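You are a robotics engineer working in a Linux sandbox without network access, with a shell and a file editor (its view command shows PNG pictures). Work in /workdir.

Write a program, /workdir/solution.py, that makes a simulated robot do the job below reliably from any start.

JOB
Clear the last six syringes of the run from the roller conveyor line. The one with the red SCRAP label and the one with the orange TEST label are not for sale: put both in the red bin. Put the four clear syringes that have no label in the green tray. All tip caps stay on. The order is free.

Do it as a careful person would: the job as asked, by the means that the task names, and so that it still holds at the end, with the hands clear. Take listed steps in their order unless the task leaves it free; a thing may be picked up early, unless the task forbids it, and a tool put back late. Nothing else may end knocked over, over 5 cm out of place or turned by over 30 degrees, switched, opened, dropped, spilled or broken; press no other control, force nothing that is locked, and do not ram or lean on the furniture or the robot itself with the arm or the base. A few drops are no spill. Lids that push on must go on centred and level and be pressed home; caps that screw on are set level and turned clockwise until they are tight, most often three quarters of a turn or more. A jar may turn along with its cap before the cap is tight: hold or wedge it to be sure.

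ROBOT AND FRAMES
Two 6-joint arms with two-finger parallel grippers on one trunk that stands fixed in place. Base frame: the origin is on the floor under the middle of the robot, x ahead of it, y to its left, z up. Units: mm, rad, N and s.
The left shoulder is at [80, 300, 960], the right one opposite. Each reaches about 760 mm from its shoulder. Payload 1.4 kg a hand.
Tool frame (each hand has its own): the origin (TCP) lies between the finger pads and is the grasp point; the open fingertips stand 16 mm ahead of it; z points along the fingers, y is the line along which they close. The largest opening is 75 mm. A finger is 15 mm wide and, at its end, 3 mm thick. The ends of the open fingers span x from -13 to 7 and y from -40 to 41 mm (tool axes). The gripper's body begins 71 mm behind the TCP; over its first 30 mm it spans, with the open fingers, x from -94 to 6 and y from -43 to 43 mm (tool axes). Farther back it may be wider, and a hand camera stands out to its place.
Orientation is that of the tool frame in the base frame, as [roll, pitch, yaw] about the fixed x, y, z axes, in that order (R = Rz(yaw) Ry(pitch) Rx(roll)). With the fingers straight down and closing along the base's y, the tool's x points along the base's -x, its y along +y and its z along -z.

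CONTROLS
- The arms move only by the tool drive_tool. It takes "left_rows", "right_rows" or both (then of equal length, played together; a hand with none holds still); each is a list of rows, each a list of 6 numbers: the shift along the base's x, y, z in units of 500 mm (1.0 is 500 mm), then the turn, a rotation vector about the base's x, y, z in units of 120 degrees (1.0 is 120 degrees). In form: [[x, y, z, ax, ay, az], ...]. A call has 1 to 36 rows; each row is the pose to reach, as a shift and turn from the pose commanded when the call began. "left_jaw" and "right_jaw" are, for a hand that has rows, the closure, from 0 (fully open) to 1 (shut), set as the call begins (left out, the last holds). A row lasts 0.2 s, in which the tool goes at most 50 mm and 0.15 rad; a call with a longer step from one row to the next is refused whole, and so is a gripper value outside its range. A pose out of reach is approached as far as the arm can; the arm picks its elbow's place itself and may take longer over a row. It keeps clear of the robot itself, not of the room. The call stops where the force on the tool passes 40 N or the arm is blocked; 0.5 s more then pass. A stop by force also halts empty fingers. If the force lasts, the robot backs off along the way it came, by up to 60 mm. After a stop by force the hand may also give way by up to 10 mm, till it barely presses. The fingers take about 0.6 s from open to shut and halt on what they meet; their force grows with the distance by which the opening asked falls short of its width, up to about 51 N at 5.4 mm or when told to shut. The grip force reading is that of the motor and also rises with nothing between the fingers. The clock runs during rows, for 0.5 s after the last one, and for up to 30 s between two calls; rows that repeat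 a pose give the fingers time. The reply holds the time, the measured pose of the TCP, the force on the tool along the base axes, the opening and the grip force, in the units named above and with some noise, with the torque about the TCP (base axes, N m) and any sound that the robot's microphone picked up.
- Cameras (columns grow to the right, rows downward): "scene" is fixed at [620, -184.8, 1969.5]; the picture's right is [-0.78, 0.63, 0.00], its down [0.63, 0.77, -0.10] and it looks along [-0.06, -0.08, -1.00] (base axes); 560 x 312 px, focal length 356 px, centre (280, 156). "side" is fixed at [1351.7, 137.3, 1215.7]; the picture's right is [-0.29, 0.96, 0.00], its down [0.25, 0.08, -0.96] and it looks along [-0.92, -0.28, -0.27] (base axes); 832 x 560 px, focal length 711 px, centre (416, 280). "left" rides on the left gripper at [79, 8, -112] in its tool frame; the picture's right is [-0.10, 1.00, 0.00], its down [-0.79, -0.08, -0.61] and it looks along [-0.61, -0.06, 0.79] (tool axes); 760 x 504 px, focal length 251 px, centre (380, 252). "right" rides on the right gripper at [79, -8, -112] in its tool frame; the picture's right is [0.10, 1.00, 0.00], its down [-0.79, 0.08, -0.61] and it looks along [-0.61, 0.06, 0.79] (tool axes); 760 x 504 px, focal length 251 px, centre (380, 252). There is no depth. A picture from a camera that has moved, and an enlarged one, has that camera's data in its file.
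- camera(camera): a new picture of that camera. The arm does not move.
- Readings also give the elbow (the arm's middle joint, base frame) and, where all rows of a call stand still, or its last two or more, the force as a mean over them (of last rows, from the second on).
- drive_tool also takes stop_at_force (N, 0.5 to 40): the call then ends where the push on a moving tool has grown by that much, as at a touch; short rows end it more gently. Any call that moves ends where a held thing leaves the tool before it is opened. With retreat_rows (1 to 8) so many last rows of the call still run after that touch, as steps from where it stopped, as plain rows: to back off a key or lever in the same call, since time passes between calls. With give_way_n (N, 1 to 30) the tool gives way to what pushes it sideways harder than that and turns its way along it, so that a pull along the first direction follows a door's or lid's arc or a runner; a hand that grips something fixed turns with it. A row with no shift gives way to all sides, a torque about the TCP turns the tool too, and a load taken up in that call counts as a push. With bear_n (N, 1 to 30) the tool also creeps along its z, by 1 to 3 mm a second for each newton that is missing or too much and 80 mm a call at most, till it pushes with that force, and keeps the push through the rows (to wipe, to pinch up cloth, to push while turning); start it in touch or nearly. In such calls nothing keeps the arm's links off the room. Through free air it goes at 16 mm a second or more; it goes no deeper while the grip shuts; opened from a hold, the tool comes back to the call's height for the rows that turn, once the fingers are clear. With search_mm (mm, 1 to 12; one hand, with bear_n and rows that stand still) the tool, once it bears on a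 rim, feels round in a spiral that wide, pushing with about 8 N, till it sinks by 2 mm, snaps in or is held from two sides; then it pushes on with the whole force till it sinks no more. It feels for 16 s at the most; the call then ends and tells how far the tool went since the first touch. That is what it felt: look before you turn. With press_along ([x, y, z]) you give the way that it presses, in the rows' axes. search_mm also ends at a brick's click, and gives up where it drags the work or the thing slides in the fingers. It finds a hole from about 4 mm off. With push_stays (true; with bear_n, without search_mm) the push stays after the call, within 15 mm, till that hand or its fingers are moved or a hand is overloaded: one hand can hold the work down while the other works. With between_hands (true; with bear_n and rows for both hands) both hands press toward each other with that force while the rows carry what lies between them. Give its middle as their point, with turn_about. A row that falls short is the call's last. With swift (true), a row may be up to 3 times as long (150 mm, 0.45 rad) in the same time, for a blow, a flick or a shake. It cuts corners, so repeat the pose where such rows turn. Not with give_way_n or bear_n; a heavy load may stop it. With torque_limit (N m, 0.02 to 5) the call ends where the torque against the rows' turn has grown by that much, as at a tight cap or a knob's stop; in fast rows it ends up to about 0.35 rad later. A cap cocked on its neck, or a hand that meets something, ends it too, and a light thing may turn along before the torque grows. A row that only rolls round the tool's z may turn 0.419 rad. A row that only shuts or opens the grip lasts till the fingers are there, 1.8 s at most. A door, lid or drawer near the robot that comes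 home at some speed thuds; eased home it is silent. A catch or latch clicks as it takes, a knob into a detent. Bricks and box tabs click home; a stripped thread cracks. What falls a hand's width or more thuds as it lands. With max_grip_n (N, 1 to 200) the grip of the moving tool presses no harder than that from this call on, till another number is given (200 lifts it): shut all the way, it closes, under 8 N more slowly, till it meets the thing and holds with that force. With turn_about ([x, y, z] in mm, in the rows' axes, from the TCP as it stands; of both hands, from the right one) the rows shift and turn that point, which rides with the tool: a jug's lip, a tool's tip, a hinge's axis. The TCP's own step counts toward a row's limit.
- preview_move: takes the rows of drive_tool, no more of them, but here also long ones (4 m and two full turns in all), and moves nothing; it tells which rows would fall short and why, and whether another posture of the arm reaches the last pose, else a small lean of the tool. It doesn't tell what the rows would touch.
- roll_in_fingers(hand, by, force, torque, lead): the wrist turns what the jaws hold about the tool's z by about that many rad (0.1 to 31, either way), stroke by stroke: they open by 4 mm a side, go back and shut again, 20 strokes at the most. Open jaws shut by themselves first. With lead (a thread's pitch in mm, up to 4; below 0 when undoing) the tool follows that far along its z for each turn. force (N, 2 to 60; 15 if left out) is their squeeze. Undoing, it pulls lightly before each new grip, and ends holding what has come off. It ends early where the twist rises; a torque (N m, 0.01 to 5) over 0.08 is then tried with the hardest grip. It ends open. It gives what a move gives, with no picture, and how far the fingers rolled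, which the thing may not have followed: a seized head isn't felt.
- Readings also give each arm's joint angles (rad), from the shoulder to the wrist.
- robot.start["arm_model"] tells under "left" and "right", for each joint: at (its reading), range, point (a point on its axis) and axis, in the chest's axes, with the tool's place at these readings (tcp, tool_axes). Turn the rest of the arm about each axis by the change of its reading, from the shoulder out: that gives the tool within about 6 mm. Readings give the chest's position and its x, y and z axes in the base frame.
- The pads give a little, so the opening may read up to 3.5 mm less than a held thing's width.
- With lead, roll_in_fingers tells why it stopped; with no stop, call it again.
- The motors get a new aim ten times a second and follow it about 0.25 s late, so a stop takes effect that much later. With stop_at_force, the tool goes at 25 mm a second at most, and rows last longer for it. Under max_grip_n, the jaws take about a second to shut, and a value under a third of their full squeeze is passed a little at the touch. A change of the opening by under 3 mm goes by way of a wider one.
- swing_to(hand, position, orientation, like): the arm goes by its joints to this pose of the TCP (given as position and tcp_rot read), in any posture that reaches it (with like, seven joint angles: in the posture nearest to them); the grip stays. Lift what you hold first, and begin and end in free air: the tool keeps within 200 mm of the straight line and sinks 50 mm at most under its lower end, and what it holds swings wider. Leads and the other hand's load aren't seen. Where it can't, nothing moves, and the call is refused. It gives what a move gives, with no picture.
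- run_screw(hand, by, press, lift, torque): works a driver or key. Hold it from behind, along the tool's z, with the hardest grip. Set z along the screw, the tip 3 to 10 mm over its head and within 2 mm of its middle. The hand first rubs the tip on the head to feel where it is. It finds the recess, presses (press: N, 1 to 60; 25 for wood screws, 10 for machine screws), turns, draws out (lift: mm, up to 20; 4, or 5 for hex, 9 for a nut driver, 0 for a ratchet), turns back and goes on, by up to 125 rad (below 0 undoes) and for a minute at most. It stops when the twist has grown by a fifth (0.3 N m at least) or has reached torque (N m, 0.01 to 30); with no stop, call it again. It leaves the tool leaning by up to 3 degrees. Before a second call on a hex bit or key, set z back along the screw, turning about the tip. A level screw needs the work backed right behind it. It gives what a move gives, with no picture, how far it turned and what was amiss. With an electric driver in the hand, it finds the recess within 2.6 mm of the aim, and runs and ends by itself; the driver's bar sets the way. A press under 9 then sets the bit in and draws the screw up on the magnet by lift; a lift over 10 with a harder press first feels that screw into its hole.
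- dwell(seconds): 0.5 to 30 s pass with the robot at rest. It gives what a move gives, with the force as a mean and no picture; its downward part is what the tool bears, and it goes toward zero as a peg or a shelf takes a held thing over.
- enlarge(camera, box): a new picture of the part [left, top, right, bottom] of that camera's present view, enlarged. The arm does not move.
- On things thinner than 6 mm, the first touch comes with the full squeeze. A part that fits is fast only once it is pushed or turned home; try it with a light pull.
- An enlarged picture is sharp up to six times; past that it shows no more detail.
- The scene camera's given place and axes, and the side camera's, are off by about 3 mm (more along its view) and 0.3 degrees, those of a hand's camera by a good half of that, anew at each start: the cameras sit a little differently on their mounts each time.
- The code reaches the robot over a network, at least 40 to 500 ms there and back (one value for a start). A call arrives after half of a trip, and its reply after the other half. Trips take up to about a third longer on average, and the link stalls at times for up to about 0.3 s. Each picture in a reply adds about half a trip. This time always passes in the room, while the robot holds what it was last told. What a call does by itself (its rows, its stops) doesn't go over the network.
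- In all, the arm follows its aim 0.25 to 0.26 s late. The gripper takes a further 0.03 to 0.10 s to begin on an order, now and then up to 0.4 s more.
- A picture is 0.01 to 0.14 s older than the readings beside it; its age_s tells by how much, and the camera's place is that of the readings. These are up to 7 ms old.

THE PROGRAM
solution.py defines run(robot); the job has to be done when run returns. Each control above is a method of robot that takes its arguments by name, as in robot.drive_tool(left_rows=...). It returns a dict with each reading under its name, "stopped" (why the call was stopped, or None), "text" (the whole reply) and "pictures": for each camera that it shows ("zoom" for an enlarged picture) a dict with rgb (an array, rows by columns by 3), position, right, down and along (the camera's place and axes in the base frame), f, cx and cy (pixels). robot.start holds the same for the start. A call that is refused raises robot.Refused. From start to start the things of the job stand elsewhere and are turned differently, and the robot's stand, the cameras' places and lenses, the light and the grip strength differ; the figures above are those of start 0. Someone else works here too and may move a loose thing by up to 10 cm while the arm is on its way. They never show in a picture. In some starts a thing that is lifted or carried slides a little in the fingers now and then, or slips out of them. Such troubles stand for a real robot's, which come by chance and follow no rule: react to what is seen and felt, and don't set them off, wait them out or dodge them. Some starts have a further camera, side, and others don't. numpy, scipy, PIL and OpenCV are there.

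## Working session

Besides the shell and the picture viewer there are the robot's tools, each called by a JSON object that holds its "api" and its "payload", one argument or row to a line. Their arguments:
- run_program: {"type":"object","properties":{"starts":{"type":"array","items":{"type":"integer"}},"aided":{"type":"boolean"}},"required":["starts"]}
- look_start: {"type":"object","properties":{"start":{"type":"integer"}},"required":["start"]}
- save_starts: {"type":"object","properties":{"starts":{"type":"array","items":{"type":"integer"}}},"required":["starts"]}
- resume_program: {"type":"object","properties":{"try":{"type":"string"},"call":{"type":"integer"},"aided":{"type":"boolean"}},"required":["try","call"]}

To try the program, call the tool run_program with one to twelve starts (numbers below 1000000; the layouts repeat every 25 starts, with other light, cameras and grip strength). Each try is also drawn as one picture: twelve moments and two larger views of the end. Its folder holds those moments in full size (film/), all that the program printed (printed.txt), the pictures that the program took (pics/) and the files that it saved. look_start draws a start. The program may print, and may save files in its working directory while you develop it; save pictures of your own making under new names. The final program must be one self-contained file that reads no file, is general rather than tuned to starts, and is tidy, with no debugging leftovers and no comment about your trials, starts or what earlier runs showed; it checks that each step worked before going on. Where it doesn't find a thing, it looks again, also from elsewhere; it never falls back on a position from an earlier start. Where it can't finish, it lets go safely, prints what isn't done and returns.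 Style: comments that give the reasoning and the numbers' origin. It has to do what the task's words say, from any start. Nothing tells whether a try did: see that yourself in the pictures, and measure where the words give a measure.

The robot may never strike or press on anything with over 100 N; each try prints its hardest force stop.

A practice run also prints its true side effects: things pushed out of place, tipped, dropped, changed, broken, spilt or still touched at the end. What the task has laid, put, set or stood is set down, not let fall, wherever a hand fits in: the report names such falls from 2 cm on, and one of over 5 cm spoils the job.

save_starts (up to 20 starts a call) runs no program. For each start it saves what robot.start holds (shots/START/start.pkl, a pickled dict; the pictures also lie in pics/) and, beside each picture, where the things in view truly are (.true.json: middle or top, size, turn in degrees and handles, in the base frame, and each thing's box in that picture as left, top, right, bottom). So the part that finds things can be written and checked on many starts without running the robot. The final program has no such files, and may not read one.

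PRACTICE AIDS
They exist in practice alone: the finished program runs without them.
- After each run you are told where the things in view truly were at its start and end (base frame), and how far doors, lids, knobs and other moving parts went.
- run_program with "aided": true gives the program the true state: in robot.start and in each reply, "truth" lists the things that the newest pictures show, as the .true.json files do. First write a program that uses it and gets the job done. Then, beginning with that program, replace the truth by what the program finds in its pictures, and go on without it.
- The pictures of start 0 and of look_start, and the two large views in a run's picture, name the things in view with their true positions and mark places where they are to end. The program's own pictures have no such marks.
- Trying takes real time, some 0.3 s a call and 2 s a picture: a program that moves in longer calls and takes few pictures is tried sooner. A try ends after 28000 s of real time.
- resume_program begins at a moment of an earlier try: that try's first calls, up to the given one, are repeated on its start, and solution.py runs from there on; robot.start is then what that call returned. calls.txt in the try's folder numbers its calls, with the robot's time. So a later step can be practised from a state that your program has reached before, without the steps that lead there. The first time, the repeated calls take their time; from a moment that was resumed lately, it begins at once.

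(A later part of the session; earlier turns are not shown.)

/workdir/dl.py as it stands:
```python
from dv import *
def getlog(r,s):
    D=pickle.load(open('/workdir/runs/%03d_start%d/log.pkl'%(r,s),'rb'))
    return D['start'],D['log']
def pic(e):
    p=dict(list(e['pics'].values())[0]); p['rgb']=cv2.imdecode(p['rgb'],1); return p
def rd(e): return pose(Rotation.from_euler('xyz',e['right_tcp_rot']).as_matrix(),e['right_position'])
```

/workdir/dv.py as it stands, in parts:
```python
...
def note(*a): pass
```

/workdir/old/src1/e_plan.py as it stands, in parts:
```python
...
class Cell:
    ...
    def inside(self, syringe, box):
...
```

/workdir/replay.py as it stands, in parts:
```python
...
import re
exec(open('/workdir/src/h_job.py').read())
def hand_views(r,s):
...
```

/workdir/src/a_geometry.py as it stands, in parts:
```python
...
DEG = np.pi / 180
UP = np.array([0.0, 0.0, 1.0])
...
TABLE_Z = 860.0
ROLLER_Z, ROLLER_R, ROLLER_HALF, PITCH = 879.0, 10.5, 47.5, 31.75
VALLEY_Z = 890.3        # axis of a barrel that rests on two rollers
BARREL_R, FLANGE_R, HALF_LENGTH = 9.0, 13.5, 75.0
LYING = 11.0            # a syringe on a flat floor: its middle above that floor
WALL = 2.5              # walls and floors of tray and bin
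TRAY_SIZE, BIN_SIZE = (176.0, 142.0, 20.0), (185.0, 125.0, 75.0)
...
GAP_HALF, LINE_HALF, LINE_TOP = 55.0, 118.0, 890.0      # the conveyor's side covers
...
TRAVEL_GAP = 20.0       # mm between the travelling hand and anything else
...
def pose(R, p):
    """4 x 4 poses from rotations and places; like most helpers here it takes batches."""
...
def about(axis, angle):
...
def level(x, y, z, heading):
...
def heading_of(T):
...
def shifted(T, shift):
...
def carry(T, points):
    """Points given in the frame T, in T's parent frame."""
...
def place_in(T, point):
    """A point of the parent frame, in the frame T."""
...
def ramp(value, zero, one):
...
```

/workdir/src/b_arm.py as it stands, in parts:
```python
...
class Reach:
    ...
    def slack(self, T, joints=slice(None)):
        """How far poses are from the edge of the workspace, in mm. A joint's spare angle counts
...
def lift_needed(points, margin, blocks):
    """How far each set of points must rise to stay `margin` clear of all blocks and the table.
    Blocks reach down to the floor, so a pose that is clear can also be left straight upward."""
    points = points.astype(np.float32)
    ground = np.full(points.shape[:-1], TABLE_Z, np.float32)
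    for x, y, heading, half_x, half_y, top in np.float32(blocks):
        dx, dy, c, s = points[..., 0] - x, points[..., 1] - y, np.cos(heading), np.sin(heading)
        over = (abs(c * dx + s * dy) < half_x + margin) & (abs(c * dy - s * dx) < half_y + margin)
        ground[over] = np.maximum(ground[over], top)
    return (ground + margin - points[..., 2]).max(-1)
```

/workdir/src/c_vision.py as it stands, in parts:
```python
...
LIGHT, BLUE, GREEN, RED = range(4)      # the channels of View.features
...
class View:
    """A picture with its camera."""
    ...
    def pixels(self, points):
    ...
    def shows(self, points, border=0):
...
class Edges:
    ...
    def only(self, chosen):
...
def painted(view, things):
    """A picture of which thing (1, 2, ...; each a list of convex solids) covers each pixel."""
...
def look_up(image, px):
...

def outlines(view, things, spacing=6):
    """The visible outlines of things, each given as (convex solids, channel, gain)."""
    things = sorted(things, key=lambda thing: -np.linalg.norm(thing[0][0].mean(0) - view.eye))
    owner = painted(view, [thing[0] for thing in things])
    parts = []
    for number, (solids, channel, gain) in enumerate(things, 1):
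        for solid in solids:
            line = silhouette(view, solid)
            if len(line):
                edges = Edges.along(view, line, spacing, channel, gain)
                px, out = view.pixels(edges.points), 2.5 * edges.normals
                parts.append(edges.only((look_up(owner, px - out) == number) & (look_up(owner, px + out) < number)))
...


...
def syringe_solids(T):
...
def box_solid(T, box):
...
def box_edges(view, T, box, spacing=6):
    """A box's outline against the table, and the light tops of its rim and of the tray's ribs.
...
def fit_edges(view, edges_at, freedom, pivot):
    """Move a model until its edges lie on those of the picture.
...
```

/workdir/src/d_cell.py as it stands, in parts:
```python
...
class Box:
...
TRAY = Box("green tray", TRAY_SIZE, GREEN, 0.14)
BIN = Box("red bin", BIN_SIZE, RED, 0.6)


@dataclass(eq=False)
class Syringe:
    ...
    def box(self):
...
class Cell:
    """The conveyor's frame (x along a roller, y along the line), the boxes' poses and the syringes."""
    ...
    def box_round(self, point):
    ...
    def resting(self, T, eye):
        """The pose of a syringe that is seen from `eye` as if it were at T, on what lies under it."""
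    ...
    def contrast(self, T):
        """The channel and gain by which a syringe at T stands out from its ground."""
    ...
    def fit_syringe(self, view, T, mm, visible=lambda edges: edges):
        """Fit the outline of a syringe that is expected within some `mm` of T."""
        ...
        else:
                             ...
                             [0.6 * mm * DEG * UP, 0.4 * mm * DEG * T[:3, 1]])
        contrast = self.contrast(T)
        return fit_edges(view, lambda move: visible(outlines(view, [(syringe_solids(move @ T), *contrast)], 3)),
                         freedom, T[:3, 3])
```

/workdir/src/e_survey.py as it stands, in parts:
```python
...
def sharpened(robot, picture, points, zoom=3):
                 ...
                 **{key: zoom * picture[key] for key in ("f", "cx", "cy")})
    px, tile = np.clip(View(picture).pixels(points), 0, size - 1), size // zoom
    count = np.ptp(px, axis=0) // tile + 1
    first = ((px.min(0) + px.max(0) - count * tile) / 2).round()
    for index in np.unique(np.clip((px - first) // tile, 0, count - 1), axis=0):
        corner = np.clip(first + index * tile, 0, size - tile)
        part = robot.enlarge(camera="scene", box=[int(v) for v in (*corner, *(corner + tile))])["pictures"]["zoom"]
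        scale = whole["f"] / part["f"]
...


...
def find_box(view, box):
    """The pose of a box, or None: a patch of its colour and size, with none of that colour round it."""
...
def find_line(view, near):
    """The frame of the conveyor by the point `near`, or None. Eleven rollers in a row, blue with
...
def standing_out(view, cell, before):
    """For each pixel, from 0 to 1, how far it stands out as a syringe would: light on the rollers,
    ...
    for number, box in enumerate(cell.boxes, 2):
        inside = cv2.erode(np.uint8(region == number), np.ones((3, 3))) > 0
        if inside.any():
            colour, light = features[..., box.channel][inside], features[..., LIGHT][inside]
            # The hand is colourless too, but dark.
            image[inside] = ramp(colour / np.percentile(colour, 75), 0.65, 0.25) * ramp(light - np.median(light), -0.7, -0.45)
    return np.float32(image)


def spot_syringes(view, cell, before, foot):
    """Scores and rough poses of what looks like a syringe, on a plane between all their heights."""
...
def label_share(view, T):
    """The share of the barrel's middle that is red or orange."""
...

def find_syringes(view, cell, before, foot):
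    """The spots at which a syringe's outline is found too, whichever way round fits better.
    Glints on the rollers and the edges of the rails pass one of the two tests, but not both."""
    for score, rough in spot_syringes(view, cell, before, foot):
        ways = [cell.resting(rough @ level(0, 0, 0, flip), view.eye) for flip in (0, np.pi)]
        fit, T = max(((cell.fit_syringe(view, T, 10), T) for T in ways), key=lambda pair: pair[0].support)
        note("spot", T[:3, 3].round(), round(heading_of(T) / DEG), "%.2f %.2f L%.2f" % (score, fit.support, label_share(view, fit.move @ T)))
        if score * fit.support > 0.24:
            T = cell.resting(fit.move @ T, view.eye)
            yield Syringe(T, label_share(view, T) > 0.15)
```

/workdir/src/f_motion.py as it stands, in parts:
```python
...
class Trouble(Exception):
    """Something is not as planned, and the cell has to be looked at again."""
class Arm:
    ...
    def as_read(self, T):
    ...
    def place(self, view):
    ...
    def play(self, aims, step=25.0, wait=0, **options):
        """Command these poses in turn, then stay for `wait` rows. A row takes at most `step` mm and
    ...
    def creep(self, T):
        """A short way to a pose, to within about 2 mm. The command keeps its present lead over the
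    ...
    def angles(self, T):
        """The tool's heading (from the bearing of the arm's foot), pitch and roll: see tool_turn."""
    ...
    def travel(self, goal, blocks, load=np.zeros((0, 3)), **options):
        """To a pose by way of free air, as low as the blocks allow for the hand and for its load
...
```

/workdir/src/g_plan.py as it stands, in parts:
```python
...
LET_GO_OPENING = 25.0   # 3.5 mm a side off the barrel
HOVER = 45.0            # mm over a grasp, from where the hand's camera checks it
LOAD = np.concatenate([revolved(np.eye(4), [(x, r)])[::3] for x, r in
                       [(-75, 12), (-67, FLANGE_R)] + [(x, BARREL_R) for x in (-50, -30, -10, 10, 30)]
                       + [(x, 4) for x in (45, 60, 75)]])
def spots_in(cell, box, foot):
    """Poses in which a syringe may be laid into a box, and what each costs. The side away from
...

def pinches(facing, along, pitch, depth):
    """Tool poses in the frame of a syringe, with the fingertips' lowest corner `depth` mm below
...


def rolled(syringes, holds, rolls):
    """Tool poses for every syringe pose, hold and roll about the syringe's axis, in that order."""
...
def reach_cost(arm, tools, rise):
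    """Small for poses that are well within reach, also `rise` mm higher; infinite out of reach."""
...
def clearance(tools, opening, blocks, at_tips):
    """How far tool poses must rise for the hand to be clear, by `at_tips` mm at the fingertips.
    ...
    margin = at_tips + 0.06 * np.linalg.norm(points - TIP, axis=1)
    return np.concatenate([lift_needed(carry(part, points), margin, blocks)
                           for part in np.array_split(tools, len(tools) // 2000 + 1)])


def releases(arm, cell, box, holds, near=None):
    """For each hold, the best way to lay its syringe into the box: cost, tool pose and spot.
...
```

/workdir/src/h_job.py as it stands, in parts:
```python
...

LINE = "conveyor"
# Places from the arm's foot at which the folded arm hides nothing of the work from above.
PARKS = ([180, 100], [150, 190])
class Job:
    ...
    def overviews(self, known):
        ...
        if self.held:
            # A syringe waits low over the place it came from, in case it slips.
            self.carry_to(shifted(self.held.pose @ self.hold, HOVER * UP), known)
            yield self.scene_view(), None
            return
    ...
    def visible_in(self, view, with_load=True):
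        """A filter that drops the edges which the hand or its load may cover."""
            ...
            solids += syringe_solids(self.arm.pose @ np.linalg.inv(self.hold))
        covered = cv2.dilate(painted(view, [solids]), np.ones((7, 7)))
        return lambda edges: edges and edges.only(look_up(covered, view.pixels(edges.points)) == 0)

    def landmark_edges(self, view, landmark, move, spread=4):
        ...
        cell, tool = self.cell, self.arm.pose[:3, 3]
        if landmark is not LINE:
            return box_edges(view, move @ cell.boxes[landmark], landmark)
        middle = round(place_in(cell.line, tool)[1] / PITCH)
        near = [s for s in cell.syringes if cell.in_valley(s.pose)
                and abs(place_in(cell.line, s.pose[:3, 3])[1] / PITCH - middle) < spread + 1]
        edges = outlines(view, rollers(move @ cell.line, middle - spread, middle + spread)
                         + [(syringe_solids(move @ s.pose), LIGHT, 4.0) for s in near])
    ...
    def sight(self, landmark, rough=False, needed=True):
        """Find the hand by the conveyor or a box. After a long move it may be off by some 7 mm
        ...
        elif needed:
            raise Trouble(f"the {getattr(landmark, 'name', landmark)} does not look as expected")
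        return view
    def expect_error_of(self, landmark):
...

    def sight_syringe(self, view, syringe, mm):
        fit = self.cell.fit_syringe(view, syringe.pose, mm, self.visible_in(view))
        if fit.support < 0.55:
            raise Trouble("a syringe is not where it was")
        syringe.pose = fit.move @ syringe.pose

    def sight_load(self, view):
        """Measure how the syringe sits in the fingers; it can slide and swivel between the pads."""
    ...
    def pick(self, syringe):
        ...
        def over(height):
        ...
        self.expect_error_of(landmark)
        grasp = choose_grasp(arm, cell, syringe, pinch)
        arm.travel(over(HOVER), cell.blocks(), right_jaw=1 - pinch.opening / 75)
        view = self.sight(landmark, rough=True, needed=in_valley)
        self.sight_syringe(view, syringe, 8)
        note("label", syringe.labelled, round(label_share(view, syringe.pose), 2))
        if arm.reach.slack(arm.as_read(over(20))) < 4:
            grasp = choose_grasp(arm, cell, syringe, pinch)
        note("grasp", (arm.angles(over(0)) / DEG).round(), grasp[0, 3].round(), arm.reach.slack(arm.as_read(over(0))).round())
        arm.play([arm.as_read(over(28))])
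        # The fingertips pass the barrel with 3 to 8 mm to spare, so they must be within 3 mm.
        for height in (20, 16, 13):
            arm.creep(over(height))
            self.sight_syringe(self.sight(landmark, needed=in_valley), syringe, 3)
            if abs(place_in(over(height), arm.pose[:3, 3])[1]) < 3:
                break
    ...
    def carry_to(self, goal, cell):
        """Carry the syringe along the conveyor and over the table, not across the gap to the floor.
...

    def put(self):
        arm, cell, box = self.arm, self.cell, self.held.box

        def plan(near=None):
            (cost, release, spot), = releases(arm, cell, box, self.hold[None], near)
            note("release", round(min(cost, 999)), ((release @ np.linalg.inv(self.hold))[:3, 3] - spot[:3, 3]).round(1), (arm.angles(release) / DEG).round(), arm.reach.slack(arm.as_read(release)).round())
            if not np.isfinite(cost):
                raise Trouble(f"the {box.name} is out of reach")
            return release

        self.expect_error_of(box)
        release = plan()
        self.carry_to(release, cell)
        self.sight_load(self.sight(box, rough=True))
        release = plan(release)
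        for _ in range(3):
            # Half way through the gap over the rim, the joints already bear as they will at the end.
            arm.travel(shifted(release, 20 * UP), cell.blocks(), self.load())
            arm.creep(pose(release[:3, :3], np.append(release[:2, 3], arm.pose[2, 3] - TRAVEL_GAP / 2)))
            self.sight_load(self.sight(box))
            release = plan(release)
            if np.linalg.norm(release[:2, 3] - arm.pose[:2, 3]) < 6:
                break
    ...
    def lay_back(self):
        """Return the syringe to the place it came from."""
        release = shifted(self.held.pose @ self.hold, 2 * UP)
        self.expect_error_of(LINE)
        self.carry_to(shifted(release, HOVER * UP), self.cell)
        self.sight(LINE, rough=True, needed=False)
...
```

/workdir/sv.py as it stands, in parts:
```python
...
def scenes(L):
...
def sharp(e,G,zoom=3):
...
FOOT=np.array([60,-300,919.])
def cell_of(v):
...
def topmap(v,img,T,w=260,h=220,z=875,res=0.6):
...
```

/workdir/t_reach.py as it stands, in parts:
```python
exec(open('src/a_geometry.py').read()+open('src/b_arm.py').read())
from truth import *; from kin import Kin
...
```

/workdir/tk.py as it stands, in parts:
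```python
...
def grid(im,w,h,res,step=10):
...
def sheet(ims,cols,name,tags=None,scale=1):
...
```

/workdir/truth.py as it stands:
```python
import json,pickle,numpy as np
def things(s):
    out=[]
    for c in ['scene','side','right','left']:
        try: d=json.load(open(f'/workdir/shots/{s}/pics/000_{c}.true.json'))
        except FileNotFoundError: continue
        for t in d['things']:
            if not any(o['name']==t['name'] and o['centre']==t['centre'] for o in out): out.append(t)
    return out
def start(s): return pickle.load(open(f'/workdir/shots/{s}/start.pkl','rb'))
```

View /workdir/view/a.png

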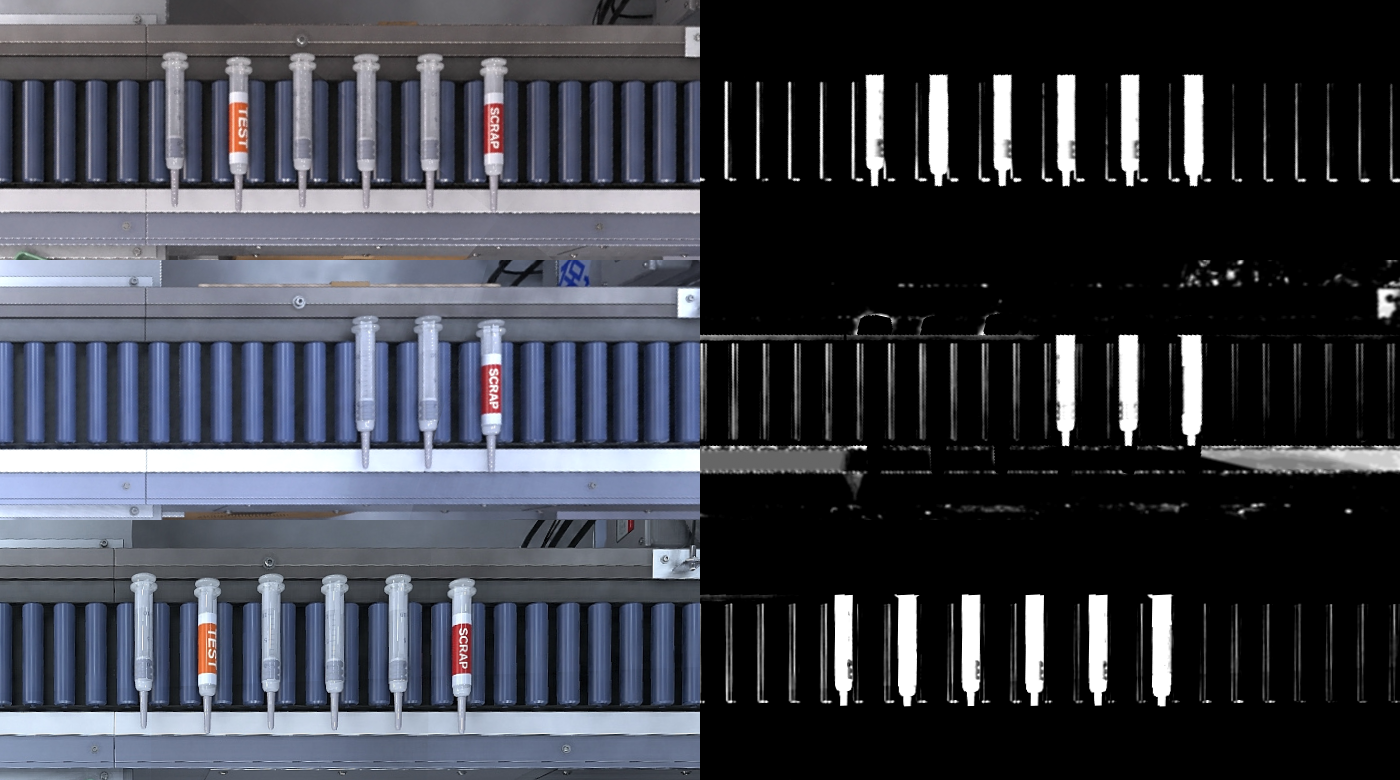

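```bash
cd /workdir; mkdir -p old/v12; cp src/* old/v12/; python - <<'EOF'
import re
p='src/e_survey.py'; s=open(p).read()
s=s.replace('''    px, tile = np.clip(View(picture).pixels(points), 0, size - 1), size // zoom
    count = np.ptp(px, axis=0) // tile + 1
    first = ((px.min(0) + px.max(0) - count * tile) / 2).round()
    for index in np.unique(np.clip((px - first) // tile, 0, count - 1), axis=0):
        corner = np.clip(first + index * tile, 0, size - tile)
''','''    view, tile = View(picture), size // zoom
    for corner in tile * np.unique(np.minimum(view.pixels(points[view.shows(points)]) // tile, zoom - 1), axis=0):
''')
s=s.replace('''np.ones((3, 3))) > 0
        if inside.any():''','''np.ones((5, 5))) > 0
        if inside.any():''')
s=s.replace('''            image[inside] = ramp(colour / np.percentile(colour, 75), 0.65, 0.25) * ramp(light - np.median(light), -0.7, -0.45)
''','''            image[inside] = (ramp((np.percentile(colour, 75) - colour) / box.tint, 0.45, 0.9)
                             * ramp(light - np.median(light), -0.7, -0.45))
''')
s=s[:s.index('def find_syringes')]+'''def find_syringes(view, cell, before, foot):
    """The spots at which a syringe's outline is found too, whichever way round fits better.
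    Glints on the rollers and the edges of the rails pass one of the two tests, but not both."""
    for score, rough in spot_syringes(view, cell, before, foot):
        ways = [cell.resting(rough @ level(along, 0, 0, flip), view.eye) for along in (-16, 0, 16) for flip in (0, np.pi)]
        fit, T = max(((cell.fit_syringe(view, T, 7), T) for T in ways), key=lambda pair: pair[0].support)
        note("spot", (fit.move @ T)[:3, 3].round(), round(heading_of(T) / DEG), "%.2f %.2f %.2f L%.2f" % (score, fit.support, fit.weakest, label_share(view, fit.move @ T)))
        if score * fit.support > 0.24:
            T = cell.resting(fit.move @ T, view.eye)
            yield Syringe(T, label_share(view, T) > 0.15)
'''
open(p,'w').write(s)
EOF
cat > t2.py <<'EOF'
import sv
from sv import *
import dv
ROWS=[]
def nt(*a):
    if a[0]=='spot': ROWS.append(a[1:])
dv.note=nt
for a in sys.argv[1:]:
    r,s=map(int,a.split(':')[:2]); st,L=getlog(r,s); S=list(scenes(L)); before=None; line=None
    for k,(e,G) in enumerate(S[:9]):
        t=time.time(); v=sharp(e,G); c=Cell(line); c.boxes={b:find_box(v,b) for b in (TRAY,BIN)}
        if any(T is None for T in c.boxes.values()): print(a,k,'box missing'); continue
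        if line is None: line=c.line=find_line(v,(c.boxes[TRAY][:3,3]+FOOT)/2)
        ROWS.clear(); c.syringes=list(find_syringes(v,c,before,FOOT))
        out=[]
        for p,h,txt in ROWS:
            kind='T' if c.box_round(p) is TRAY else 'B' if c.box_round(p) else 'V' if abs(p[2]-VALLEY_Z)<.6 else 'o'
            out.append('%s%s'%(kind,txt.replace('0.','').replace('1.00','99').replace(' L00','').replace(' ','/'))+('' if kind!='V' or abs(np.cos((h-135)*DEG))<.2 or np.cos((h-110)*DEG)>0 else '!'))
        print(a,k,len(c.syringes),' '.join(out))
        before=before or (v,[box_solid(T_, box) for box, T_ in c.boxes.items()]+[solid for s_ in c.syringes for solid in syringe_solids(s_.pose)])
    print('%.1fs'%(time.time()-t))
EOF
(python t2.py 12:25 12:30 12:29 11:26 > /tmp/o1 &  python t2.py 12:34 12:38 12:48 11:47 > /tmp/o2; wait); cat /tmp/o1 /tmp/o2
```

```text
12:25 0 6 V76/89/88/L59 V75/88/87/L70 V73/89/89 V72/92/90 V69/88/88 V67/87/86
12:25 1 6 V75/88/87/L72 V75/88/87/L61 V72/89/89 V72/89/89 V69/88/88 V67/87/86
12:25 2 6 V75/88/87/L73 V75/88/87/L60 V72/89/89 V72/90/90 V69/88/88 V67/87/86
12:25 3 6 V75/88/87/L61 V73/89/89 V72/91/90 V69/88/88 V67/87/86 B58/71/62/L71
12:25 4 6 T88/92/73 V75/88/87/L61 V73/89/89 V72/91/90 V67/87/86 B58/70/62/L71
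12:25 5 6 T88/92/73 T87/90/60 V75/88/87/L63 V72/89/89 V68/87/86 B58/70/62/L71
12:25 6 6 T88/90/72 T87/90/60 T86/84/60 V75/88/87/L60 V68/87/86 B58/71/62/L70
12:25 7 6 T88/91/72 T87/90/60 T87/90/59 V68/87/86 B57/68/61/L70 B54/50/42/L64
12:25 8 6 T88/92/73 T87/90/60 T87/85/58 V67/89/87 B57/68/61/L71 B54/49/42/L63
2.9s
12:30 0 6 V73/84/84/L55 V73/84/83/L62 V70/84/79 V69/86/83 V69/84/83 V63/88/88
12:30 1 7 T82/93/58 V73/83/82/L64 V73/83/83/L52 V70/85/79 V69/86/83 V69/85/85 o46/53/48
12:30 2 6 T82/93/58 V73/83/84/L53 V71/85/79 V69/87/87 V69/85/85 B54/69/62/L76 o44/54/47
12:30 3 7 T82/91/57 T80/93/63 V73/83/84/L53 V71/85/79 V69/84/83 B54/70/63/L76 o46/57/50
12:30 4 6 T84/93/58 T82/92/57 o55/42/14 B54/72/64/L78 o52/49/11 o49/56/47 o44/60/14 o41/29/21 o31/29/12
12:30 5 7 T84/92/56 T81/93/58 T79/93/63 V73/83/84/L53 V71/85/79 B54/71/65/L76 o45/54/47
12:30 6 6 T84/93/58 T81/92/58 T80/92/64 V73/83/84/L53 V71/85/79 B54/71/64/L76 o46/52/44
12:30 7 6 T84/92/57 T81/93/58 T77/90/58 o63/47/32 o55/42/20 B54/71/65/L78 o43/25/09 o42/63/18 o36/55/32 o28/45/23
12:30 8 7 T84/93/57 T81/92/58 T79/87/53 V73/84/83/L51 V70/87/84 B54/69/61/L77 o46/54/46
4.5s
12:29 0 6 V77/93/90/L73 V75/87/86/L75 V72/90/89 V70/89/88 V70/91/89 V67/91/88
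12:29 1 6 T84/94/66 V76/94/93/L73 V75/87/86/L75 V72/90/89 V70/90/88 V67/91/88
12:29 2 6 T84/96/72 V76/94/93/L73 V72/90/89 V70/90/89 V67/91/88 B53/72/52/L91
12:29 3 6 T84/96/62 T79/96/76 V76/94/93/L75 V72/92/90 V70/90/89 B53/72/52/L92
12:29 4 6 T83/95/72 T79/91/64 T78/96/69 V76/94/93/L73 V73/92/89 B53/74/61/L91
12:29 5 8 T83/94/80 T83/94/62 T78/96/68 o55/59/19 B53/74/52/L90 o50/56/39 o50/50/25 o48/55/10 o48/32/09
12:29 6 6 T82/94/71 T81/92/67 T80/93/69 T80/90/55 V76/94/93/L74 B53/72/52/L92
12:29 7 6 T89/94/63 T81/94/61 T79/92/68 T79/94/64 B58/70/51/L87 B57/75/68/L80
3.6s
11:26 0 6 V77/86/85/L71 V73/85/84/L67 V69/91/89 V66/86/86 V66/88/86 V65/88/85
11:26 1 6 V77/86/85/L73 V69/91/89 V67/88/86 V66/86/86 V64/88/85 B58/78/61/L73 o36/57/29
11:26 2 6 T87/93/58 V78/86/85/L73 V70/91/89 V67/88/86 V67/86/86 B58/78/61/L72 o36/61/43
11:26 3 6 T86/93/58 T82/89/46 V78/87/85/L72 V70/92/90 V67/86/86 B58/78/61/L72 o36/60/43
11:26 4 7 T84/95/81 T84/89/46 T81/90/45 V78/87/85/L72 V71/90/89 B58/78/61/L72 o36/64/43 T32/78/41
11:26 5 6 T84/93/69 T84/88/41 T81/90/45 T80/94/58 V78/86/85/L73 B58/78/61/L72 o36/62/41 T32/74/38
11:26 6 7 T84/94/81 T84/87/41 T81/91/49 T80/92/49 B58/63/39/L59 B56/77/61/L71 o36/65/43 T32/75/39
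2.5s
12:34 0 6 V75/89/89/L68 V74/91/90 V74/91/90 V74/89/88/L58 V74/91/85 V72/89/89
12:34 1 6 T83/69/56 V74/90/90/L67 V74/91/90 V74/92/90 V74/92/85 V73/91/91/L59
12:34 2 6 T83/73/57 V74/91/90 V74/92/90 V74/92/90 V73/91/91/L57 B59/56/34/L62
12:34 3 6 T84/82/59 T83/69/57 V74/92/90 V74/91/90 V73/91/91/L57 B59/54/34/L62
12:34 4 6 T84/72/53 T83/74/58 T82/70/55 V74/93/91 V73/91/91/L57 B59/56/27/L61
12:34 5 6 T83/75/55 T83/84/64 T83/67/51 T82/70/55 V73/91/91/L59 B59/51/17/L59
12:34 6 6 T83/85/63 T83/68/49 T83/75/55 T82/64/49 B56/70/57/L80 B51/58/47/L76
3.4s
12:38 0 6 V74/84/82/L72 V73/82/81/L76 V67/87/87 V67/88/84 V66/86/82 V64/88/87
12:38 1 6 V75/85/84/L72 V68/88/84 V68/86/82 V67/86/86 V66/87/87 B55/64/59/L87 o38/52/45 B34/32/08/L99
12:38 2 6 V75/84/83/L72 V68/88/84 V68/86/82 V67/87/87 V64/88/88 B55/66/63/L86 o38/52/17 B34/32/08/L99
12:38 3 6 V75/84/83/L71 V68/86/82 V68/87/83 V67/87/87 V65/88/88 B56/65/61/L87 o38/50/35 B35/32/08/L99
12:38 4 6 T89/97/95 V75/84/82/L71 V69/87/83 V69/86/82 V65/88/88 B55/65/60/L87 o38/50/26 B34/32/08/L99
12:38 5 6 T86/91/75 T85/96/77 V76/84/82/L72 V70/87/83 V66/88/88 B56/66/62/L85 o38/52/25 B34/34/08/L99
12:38 6 6 T86/90/74 T84/95/82 T79/95/77 V76/84/83/L71 V66/88/88 B55/65/62/L86 o38/53/34 B34/32/08/L99
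12:38 7 6 T86/93/81 T84/90/71 T79/95/77 V66/88/88 B55/66/62/L85 B51/64/60/L65 o38/51/35
12:38 8 6 T86/91/80 T84/89/71 T79/96/77 V66/88/88 B55/66/62/L85 B51/64/61/L65 o38/51/17
3.6s
12:48 0 6 V79/89/89/L70 V78/90/89/L68 V76/91/91 V75/92/90 V75/91/91 V72/93/91
12:48 1 6 V79/88/88/L70 T78/92/67 V77/89/88/L67 V75/90/90 V75/91/90 V75/90/89
12:48 2 6 T78/92/67 V77/90/89/L67 V75/91/91 V75/92/90 V75/91/91 B44/62/50/L96
12:48 3 6 T83/94/83 T79/96/80 V77/90/89/L67 V76/90/90 V75/92/90 B44/61/45/L96
12:48 4 6 T82/95/78 T79/96/80 V77/88/87/L67 V76/90/90 V75/91/90 B44/65/50/L96
12:48 5 6 T82/96/84 T81/93/67 T77/94/79 V77/90/89/L67 V75/92/90 B44/64/50/L96
12:48 6 6 T82/95/83 T81/92/66 T78/92/65 V77/90/89/L67 V75/91/90 B44/61/47/L96
12:48 7 6 T81/96/82 T78/94/68 T77/92/59 T77/91/60 V77/90/89/L67 B44/60/44/L96
12:48 8 5 T80/94/80 T78/94/65 T77/87/47 T76/89/37 B47/72/64/L86 B40/47/36/L90
4.6s
11:47 0 6 V79/88/84/L63 V78/87/85/L70 V72/89/86 V71/90/88 V70/90/85 V70/89/87
11:47 1 6 V78/88/84/L61 V72/89/86 V71/89/88 V70/90/85 V70/89/87 B62/63/48/L72 o29/62/10
11:47 2 6 T78/97/80 V78/88/84/L62 V72/89/86 V71/90/85 V70/89/86 B63/64/48/L71 o29/61/10 o28/41/20
11:47 3 6 T84/96/79 T82/93/76 V78/88/84/L63 V72/89/86 V71/90/85 B63/64/48/L70 o30/62/12
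11:47 4 6 T88/88/60 T84/94/79 T83/96/80 V78/88/84/L62 V73/89/86 B62/64/48/L73 o30/62/10
11:47 5 6 T86/79/60 T85/91/73 T85/96/88 T83/94/76 V78/88/84/L64 B63/64/48/L72 o29/63/18
11:47 6 6 T86/80/60 T85/93/61 T84/96/80 T83/97/79 B58/70/42/L75 B58/62/48/L73 o30/63/18
3.9s
```

```bash
cd /workdir; cat > t1.py <<'EOF'
from sv import *
ims=[]
for r,s,k in ((12,25,7),(12,48,8),(12,34,6),(12,38,8),(11,26,6)):
    st,L=getlog(r,s); S=list(scenes(L)); v=sharp(*S[k]); c=cell_of(v); T=c.boxes[BIN]
    g=lambda im:cv2.cvtColor(np.uint8(np.clip(im,0,1)*255),cv2.COLOR_GRAY2RGB)
    tm=lambda im:topmap(v,im,T,240,170,875,.85); F=tm(v.features)
    ims+=[tm(v.rgb),g(tm(standing_out(v,c,None))),g(F[...,RED]),g((F[...,LIGHT]-4.2)/1.5),g((F[...,BLUE]-3.6)/2)]
sheet(ims,5,'a')
EOF
python t1.py
```

```text
(no output)
```

View /workdir/view/a.png

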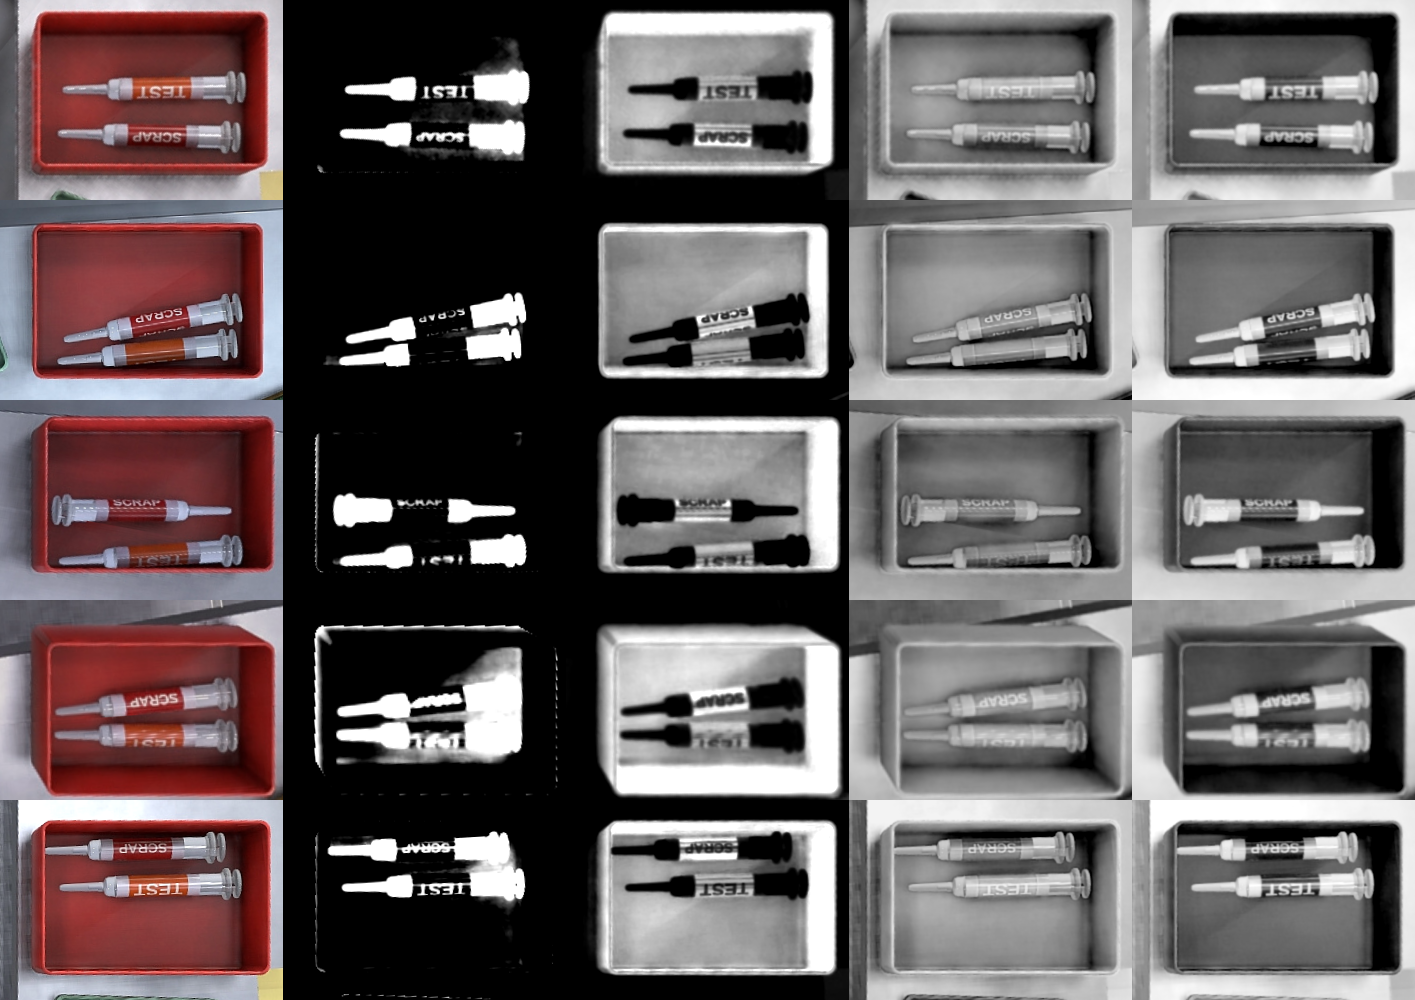

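```bash
cd /workdir; python - <<'EOF'
def sub(p,*pairs):
    s=open(p).read()
    for a,b in pairs:
        assert s.count(a)==1,(p,a,s.count(a)); s=s.replace(a,b)
    open(p,'w').write(s)
open('ed.py','w').write('''def sub(p,*pairs):
    p='/workdir/src/'+[f for f in __import__('os').listdir('/workdir/src') if f.startswith(p)][0]; s=open(p).read()
    for a,b in pairs:
        assert s.count(a)==1,(p,a,s.count(a)); s=s.replace(a,b)
    open(p,'w').write(s)
''')
sub('src/e_survey.py',('np.percentile(colour, 75) - colour) / box.tint, 0.45, 0.9','np.percentile(colour, 60) - colour) / box.tint, 0.4, 0.8'))
sub('src/a_geometry.py',("LYING = 11.0 ","LABEL = (-38.0, 14.0)   # the coloured stretch of a label, from the syringe's middle\nLYING = 11.0 "))
sub('src/d_cell.py',('''        contrast = self.contrast(T)
        return fit_edges(view, lambda move: visible(outlines(view, [(syringe_solids(move @ T), *contrast)], 3)),
                         freedom, T[:3, 3])
''','''        channel, gain = self.contrast(T)

        def edges_at(move):
            edges = outlines(view, [(syringe_solids(move @ T), channel, gain)], 3)
            if edges and channel == RED:
                # A label does not show against the red bin.
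                edges = edges.only(np.digitize(place_in(move @ T, edges.points)[:, 0], LABEL) != 1)
            return visible(edges)

        return fit_edges(view, edges_at, freedom, T[:3, 3])
'''))
sub('src/h_job.py',('''        if landmark is not LINE:
            return box_edges(view, move @ cell.boxes[landmark], landmark)
''','''        if landmark is not LINE:
            inside = [solid for s in cell.syringes if cell.box_round(s.pose[:3, 3]) is landmark
                      for solid in syringe_solids(move @ s.pose)]
            # The bin's rim is above its syringes, but they hide the tray's ribs.
            return uncovered(view, inside * (landmark is TRAY))(box_edges(view, move @ cell.boxes[landmark], landmark))
'''),('''        covered = cv2.dilate(painted(view, [solids]), np.ones((7, 7)))
        return lambda edges: edges and edges.only(look_up(covered, view.pixels(edges.points)) == 0)
''','''        return uncovered(view, solids)
'''))
sub('src/c_vision.py',('''def outlines(view''','''def uncovered(view, solids):
    """A filter that drops the edges which these solids may cover."""
    covered = cv2.dilate(painted(view, [solids]), np.ones((7, 7)))
    return lambda edges: edges and edges.only(look_up(covered, view.pixels(edges.points)) == 0)


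def outlines(view'''))
EOF
(python t2.py 12:25 12:30  > /tmp/o1 &  python t2.py 12:34 12:38 12:48 > /tmp/o2; wait); cat /tmp/o1 /tmp/o2 | sed 's/ V[0-9/L]*//g' | grep -E ' [4-8] [0-9] '
```

```text
12:25 4 6 T87/92/73 B59/79/62/L71
12:25 5 6 T88/92/73 T87/90/60 B59/78/62/L71
12:25 6 6 T88/90/72 T87/90/60 T86/84/60 B59/80/60/L71
12:25 7 6 T88/91/72 T87/90/60 T87/90/59 B58/79/60/L73 B57/67/58/L62
12:25 8 6 T88/92/73 T87/90/60 T87/85/58 B58/79/60/L71 B57/67/60/L63
12:30 4 6 T84/93/58 T81/92/57 B56/83/65/L78 o55/42/14 o52/49/11 o49/56/47 o44/60/14 o41/29/21 o31/29/12
12:30 5 7 T84/92/56 T80/93/58 T79/93/63 B56/83/66/L77 o45/54/47
12:30 6 6 T84/93/58 T81/92/58 T79/92/64 B56/83/66/L76 o46/52/44
12:30 7 6 T84/92/57 T80/93/58 T77/90/58 o63/47/32 B55/83/66/L78 o55/42/20 o43/25/09 o42/63/18 o36/55/32 o28/45/23
12:30 8 7 T84/93/57 T80/92/58 T79/87/53 B55/82/65/L76 o46/54/46
12:34 4 6 T85/72/53 T84/74/58 T83/70/55 B59/73/48/L56
12:34 5 6 T83/75/55 T83/84/64 T82/67/51 T82/70/55 B59/70/46/L56
12:34 6 6 T83/85/63 T83/68/49 T82/75/55 T82/64/49 B56/84/57/L82 B51/69/48/L76
12:38 4 6 T89/97/86 B55/87/75/L86 o38/50/26 B28/26/05/L99
12:38 5 6 T86/91/75 T86/96/77 B55/88/75/L84 o38/52/25 B29/26/05/L99
12:38 6 6 T86/90/74 T84/95/82 T80/95/77 B55/88/75/L86 o38/53/34 B29/25/05/L99
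12:38 7 6 T86/93/81 T84/90/71 T80/95/77 B53/88/75/L86 B52/84/67/L65 o38/51/35
12:38 8 6 T86/91/80 T84/89/71 T80/96/77 B53/88/75/L84 B52/83/62/L61 o38/51/17
12:48 4 6 T83/95/78 T79/96/80 B44/85/48/L96
12:48 5 6 T82/96/84 T81/93/67 T78/94/79 B44/85/50/L96
12:48 6 6 T82/95/83 T81/92/66 T78/92/65 B44/81/56/L93
12:48 7 6 T80/96/82 T78/94/68 T77/92/59 T77/91/60 B44/84/50/L96
12:48 8 6 T80/94/80 T78/94/65 T76/87/47 T76/89/37 B47/84/64/L87 B40/80/31/L96
```

```bash
cd /workdir; cat > /tmp/e.py <<'EOF'
import sys; sys.path.insert(0,'/workdir')
from ed import sub
s=open('/workdir/src/g_plan.py').read()
s=s[:s.index('def releases(')]+'''def releases(arm, cell, place, holds, near=None):
    """For each hold, the best way to lay its syringe down at a place: cost, tool pose and spot.
    The cost is mostly the height in mm from which the syringe has to be let go; if the hand is
    already there, the way from its pose `near` counts too."""
    spots, spot_cost = free_valleys(cell, arm.reach.foot) if place is LINE else spots_in(cell, place, arm.reach.foot)
    rolls = np.arange(-48, 49, 6) * DEG
    tools = rolled(spots, holds, rolls)
    cost = reach_cost(arm, tools, place.size[2] + TRAVEL_GAP) + spot_cost[:, None, None] + 6 * rolls ** 2
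    if near is not None:
        cost += 0.05 * np.linalg.norm(tools[..., :2, 3] - near[:2, 3], axis=-1)
        cost += 4 * np.linalg.norm(tools[..., :3, :3] - near[:3, :3], axis=(-2, -1))
    blocks = cell.blocks()
    lift = np.zeros(cost.shape) + (2.0 if place is LINE else lift_needed(carry(spots, LOAD), 2.0, blocks)[:, None, None])
    # Only the promising poses are worth the test of the whole hand. The fingertips must stay over
    # the tray's ribs: opened within a lane, they would wedge there and lift the tray.
    fair = cost + lift < (cost + lift).min((0, 2), keepdims=True) + 45
    lift[fair] = np.maximum(lift[fair], clearance(tools[fair], LET_GO_OPENING, blocks, 3.5))
    cost = np.where(fair, cost + lift + 2 * np.maximum(lift - 14, 0), np.inf)
    choices = []
    for hold in range(len(holds)):
        spot, roll = np.unravel_index(cost[:, hold].argmin(), cost[:, hold].shape)
        choices.append((cost[spot, hold, roll], shifted(tools[spot, hold, roll], lift[spot, hold, roll] * UP), spots[spot]))
    return choices


PITCHES, YAWS, ROLLS = np.arange(-52.5, 21, 7.5), np.arange(-24, 25, 8), np.arange(-30, 31, 2.5)


def choose_grasp(arm, cell, syringe, pinch):
    """The tool pose for picking a syringe up, in its frame. The pitch stays in the hold and
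    decides how the hand can lean in the box, so grasp and release are chosen together."""
    facing, along, pitch = grid([0, np.pi], [-30, -15, 0, 12, 22], PITCHES * DEG)
    yaw, roll = grid(YAWS * DEG, ROLLS * DEG)
    holds, middles = pinches(facing, along, pitch, pinch.depth), level(along, 0, 0, 0)[:, None]
    tools = syringe.pose @ middles @ pose(about(0, roll) @ about(2, yaw), np.zeros(3)) @ np.linalg.inv(middles) @ holds[:, None]
    # Roll and yaw gain reach, but at a price. With much roll the lower finger meets its roller
    # before the pads are past the barrel's widest part; with yaw the pads twist the syringe round.
    cost = reach_cost(arm, tools, 20) + 1.5 * abs(roll / DEG) + 0.1 * (roll / DEG) ** 2 + 1.5 * abs(yaw / DEG)
    # Beyond 45 degrees of pitch the hand's camera gets too low to see much.
    cost += (0.004 * (along + 10) ** 2 + 16 * (pitch + 15 * DEG) ** 2 + 1.5 * np.maximum(-pitch / DEG - 45, 0))[:, None]
    fair = cost < cost.min() + 100
    hindered = np.full(cost.shape, np.inf)
    hindered[fair] = np.maximum(clearance(tools[fair], pinch.opening, cell.blocks(syringe), -0.5), 0)
    cost += np.where(hindered < 12, 10 * hindered, np.inf)
    best = np.argsort(cost.min(1))[:20]
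    best = best[np.isfinite(cost.min(1)[best])]
    if not len(best):
        raise Trouble("the fingers cannot get at a syringe")
    total = cost.min(1)[best] + [min(choice[0], 500) for choice in releases(arm, cell, syringe.box, holds[best])]
    hold = best[total.argmin()]
    note("chose", round(along[hold]), round(pitch[hold] / DEG), "yaw", round(yaw[cost[hold].argmin()] / DEG), "roll", round(roll[cost[hold].argmin()] / DEG), "cost %.0f %.0f" % (cost[hold].min(), total.min()))
    return np.linalg.inv(syringe.pose) @ tools[hold, cost[hold].argmin()]
'''
open('/workdir/src/g_plan.py','w').write(s)
sub('g',('''def pinches(''','''def free_valleys(cell, foot):
    """Poses in which a syringe may be laid back on the rollers, and what each costs: best are
    those a little over half the arm's reach away, where any grasp can be made."""
    valley, heading = grid(np.arange(-12, 12) + 0.5, [0, np.pi])
    spots = cell.line @ level(0, valley * PITCH, VALLEY_Z - ROLLER_Z, heading)
    cost = 0.1 * abs(np.linalg.norm(spots[:, :3, 3] - foot, axis=1) - 500)
    for other in cell.syringes:
        cost += 200 * (np.linalg.norm(spots[:, :3, 3] - other.pose[:3, 3], axis=1) < 1.5 * PITCH)
    return spots, cost


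def pinches('''),
('''    return np.concatenate([lift_needed(carry(part, points), margin, blocks)
''','''    return np.concatenate([lift_needed(carry(part, points), margin, blocks)
'''))
sub('d',('''BIN = Box("red bin", BIN_SIZE, RED, 0.6)
''','''BIN = Box("red bin", BIN_SIZE, RED, 0.6)
LINE = Box("conveyor", (2 * LINE_HALF, np.inf, LINE_TOP - TABLE_Z), BLUE, 0.25)
'''))
sub('b',('''    ground = np.full(points.shape[:-1], TABLE_Z, np.float32)
    for x, y, heading, half_x, half_y, top in np.float32(blocks):
        dx''','''    ground = np.full(points.shape[:-1], TABLE_Z, np.float32)
    low, high = (extreme(points[..., :2].reshape(-1, 2), 0, initial=start) for extreme, start in ((np.min, 1e6), (np.max, -1e6)))
    for x, y, heading, half_x, half_y, top in np.float32(blocks):
        if np.any(np.maximum(low - (x, y), (x, y) - high) > half_x + half_y + 2 * np.max(margin)):
            continue
        dx'''))
sub('h',('LINE = "conveyor"\n',''),("getattr(landmark, 'name', landmark)","landmark.name"),
('''            # A syringe waits low over the place it came from, in case it slips.
            self.carry_to(shifted(self.held.pose @ self.hold, HOVER * UP), known)
''','''            # A syringe waits low over the rollers, in case it slips.
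            self.carry_to(shifted(self.release_at(LINE), HOVER * UP), known)
'''),
('''    def sight_syringe(self, view, syringe, mm):
        fit = self.cell.fit_syringe(view, syringe.pose, mm, self.visible_in(view))
        if fit.support < 0.55:
            raise Trouble("a syringe is not where it was")
        syringe.pose = fit.move @ syringe.pose
''','''    def sight_syringe(self, view, syringe, rough=False):
        """Correct a syringe's pose; from above, it may even have been seen the wrong way round."""
        ways = [syringe.pose] + [syringe.pose @ level(0, 0, 0, np.pi)] * rough
        fits = [self.cell.fit_syringe(view, T, 8 if rough else 3, self.visible_in(view)) for T in ways]
        fit, T = max(zip(fits, ways), key=lambda pair: pair[0].support + 0.1 * (pair[1] is syringe.pose))
        if fit.support < 0.55:
            raise Trouble("a syringe is not where it was")
        syringe.pose = fit.move @ T
'''),
('''        grasp = choose_grasp(arm, cell, syringe, pinch)
        arm.travel(over(HOVER), cell.blocks(), right_jaw=1 - pinch.opening / 75)
        view = self.sight(landmark, rough=True, needed=in_valley)
        self.sight_syringe(view, syringe, 8)
        note("label", syringe.labelled, round(label_share(view, syringe.pose), 2))
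        if arm.reach.slack(arm.as_read(over(20))) < 4:
            grasp = choose_grasp(arm, cell, syringe, pinch)
''','''        for _ in range(3):
            grasp, planned = choose_grasp(arm, cell, syringe, pinch), syringe.pose
            arm.travel(over(HOVER), cell.blocks(), right_jaw=1 - pinch.opening / 75)
            self.sight_syringe(self.sight(landmark, rough=True, needed=in_valley), syringe, rough=True)
            if planned[:3, 0] @ syringe.pose[:3, 0] > 0.95 and arm.reach.slack(arm.as_read(over(10))) > 3:
                break
'''),
('''        for height in (20, 16, 13):
            arm.creep(over(height))
            self.sight_syringe(self.sight(landmark, needed=in_valley), syringe, 3)
''','''        # To see over the conveyor's cover, the camera has to be 50 mm above the syringe.
        extra = max(35 - (grasp @ arm.camera)[2, 3], 0)
        for height in extra + np.array([20, 16, 13]):
            arm.creep(over(height))
            self.sight_syringe(self.sight(landmark, needed=in_valley), syringe)
'''),
("        arm.play([arm.as_read(over(28))])\n","        arm.play([arm.as_read(over(32))])\n"),
('''        arm, cell, box = self.arm, self.cell, self.held.box

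        def plan(near=None):
            (cost, release, spot), = releases(arm, cell, box, self.hold[None], near)
            note("release", round(min(cost, 999)), ((release @ np.linalg.inv(self.hold))[:3, 3] - spot[:3, 3]).round(1), (arm.angles(release) / DEG).round(), arm.reach.slack(arm.as_read(release)).round())
            if not np.isfinite(cost):
                raise Trouble(f"the {box.name} is out of reach")
            return release

        self.expect_error_of(box)
        release = plan()
''','''        arm, cell, box = self.arm, self.cell, self.held.box
        self.expect_error_of(box)
        release = self.release_at(box)
'''),
('''        self.sight_load(self.sight(box, rough=True))
        release = plan(release)
''','''        self.sight_load(self.sight(box, rough=True))
        release = self.release_at(box, release)
'''),
('''            self.sight_load(self.sight(box))
            release = plan(release)
''','''            self.sight_load(self.sight(box))
            release = self.release_at(box, release)
'''),
('''    def put(self):
''','''    def release_at(self, place, near=None):
        arm = self.arm
        (cost, release, spot), = releases(arm, self.cell, place, self.hold[None], near)
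        note("release", round(min(cost, 999)), ((release @ np.linalg.inv(self.hold))[:3, 3] - spot[:3, 3]).round(1), (arm.angles(release) / DEG).round(), arm.reach.slack(arm.as_read(release)).round())
        if not np.isfinite(cost):
            raise Trouble(f"the {place.name} is out of reach")
        return release

    def put(self):
'''),
('''        """Return the syringe to the place it came from."""
        release = shifted(self.held.pose @ self.hold, 2 * UP)
        self.expect_error_of(LINE)
''','''        """Lay the syringe on the rollers, to take hold of it anew."""
        self.expect_error_of(LINE)
        release = self.release_at(LINE)
'''))
EOF
python /tmp/e.py; cat t_plan.py
```

```text
from dv import *
class R: pass
for s in map(int,sys.argv[1:] or range(25)):
    r=R(); r.start=TR.start(s); arm=Arm(r); W=true_world(TR.things(s)); c=Cell(); c.line=W['line']; c.boxes={TRAY:W['tray'],BIN:W['bin']}
    c.syringes=[Syringe(S,n!='syringe') for S,n in W['syr']]; out=[]; t=time.time()
    for y in sorted(c.syringes,key=lambda y:-y.pose[0,3]):
        try: H=choose_grasp(arm,c,y,IN_VALLEY)
        except Trouble: out.append('UNREACH'); continue
        T=y.pose@H; a=arm.angles(T); c.syringes.remove(y)
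        H0=pose(about(0,-a[2]*np.sign(H[0,0])),np.zeros(3))@H
        cost,TT,sp=releases(arm,c,y.box,H0[None])[0]; b=arm.angles(TT)
        drop=(TT@np.linalg.inv(H0))[2,3]-sp[2,3]
        out.append('%s p%3.0f r%3.0f a%3.0f s%2.0f>r%3.0f d%2.0f s%2.0f'%('B' if y.labelled else 'T',a[1]/DEG,a[2]/DEG,(H@[0,0,16,1])[0],min(99,arm.reach.slack(T)),b[2]/DEG,drop,min(99,arm.reach.slack(TT)))+('!' if not np.isfinite(cost) else ''))
        y.pose=sp; c.syringes.append(y)
    print('%2d'%s,'|'.join(out),'%.0fs'%(time.time()-t))
```

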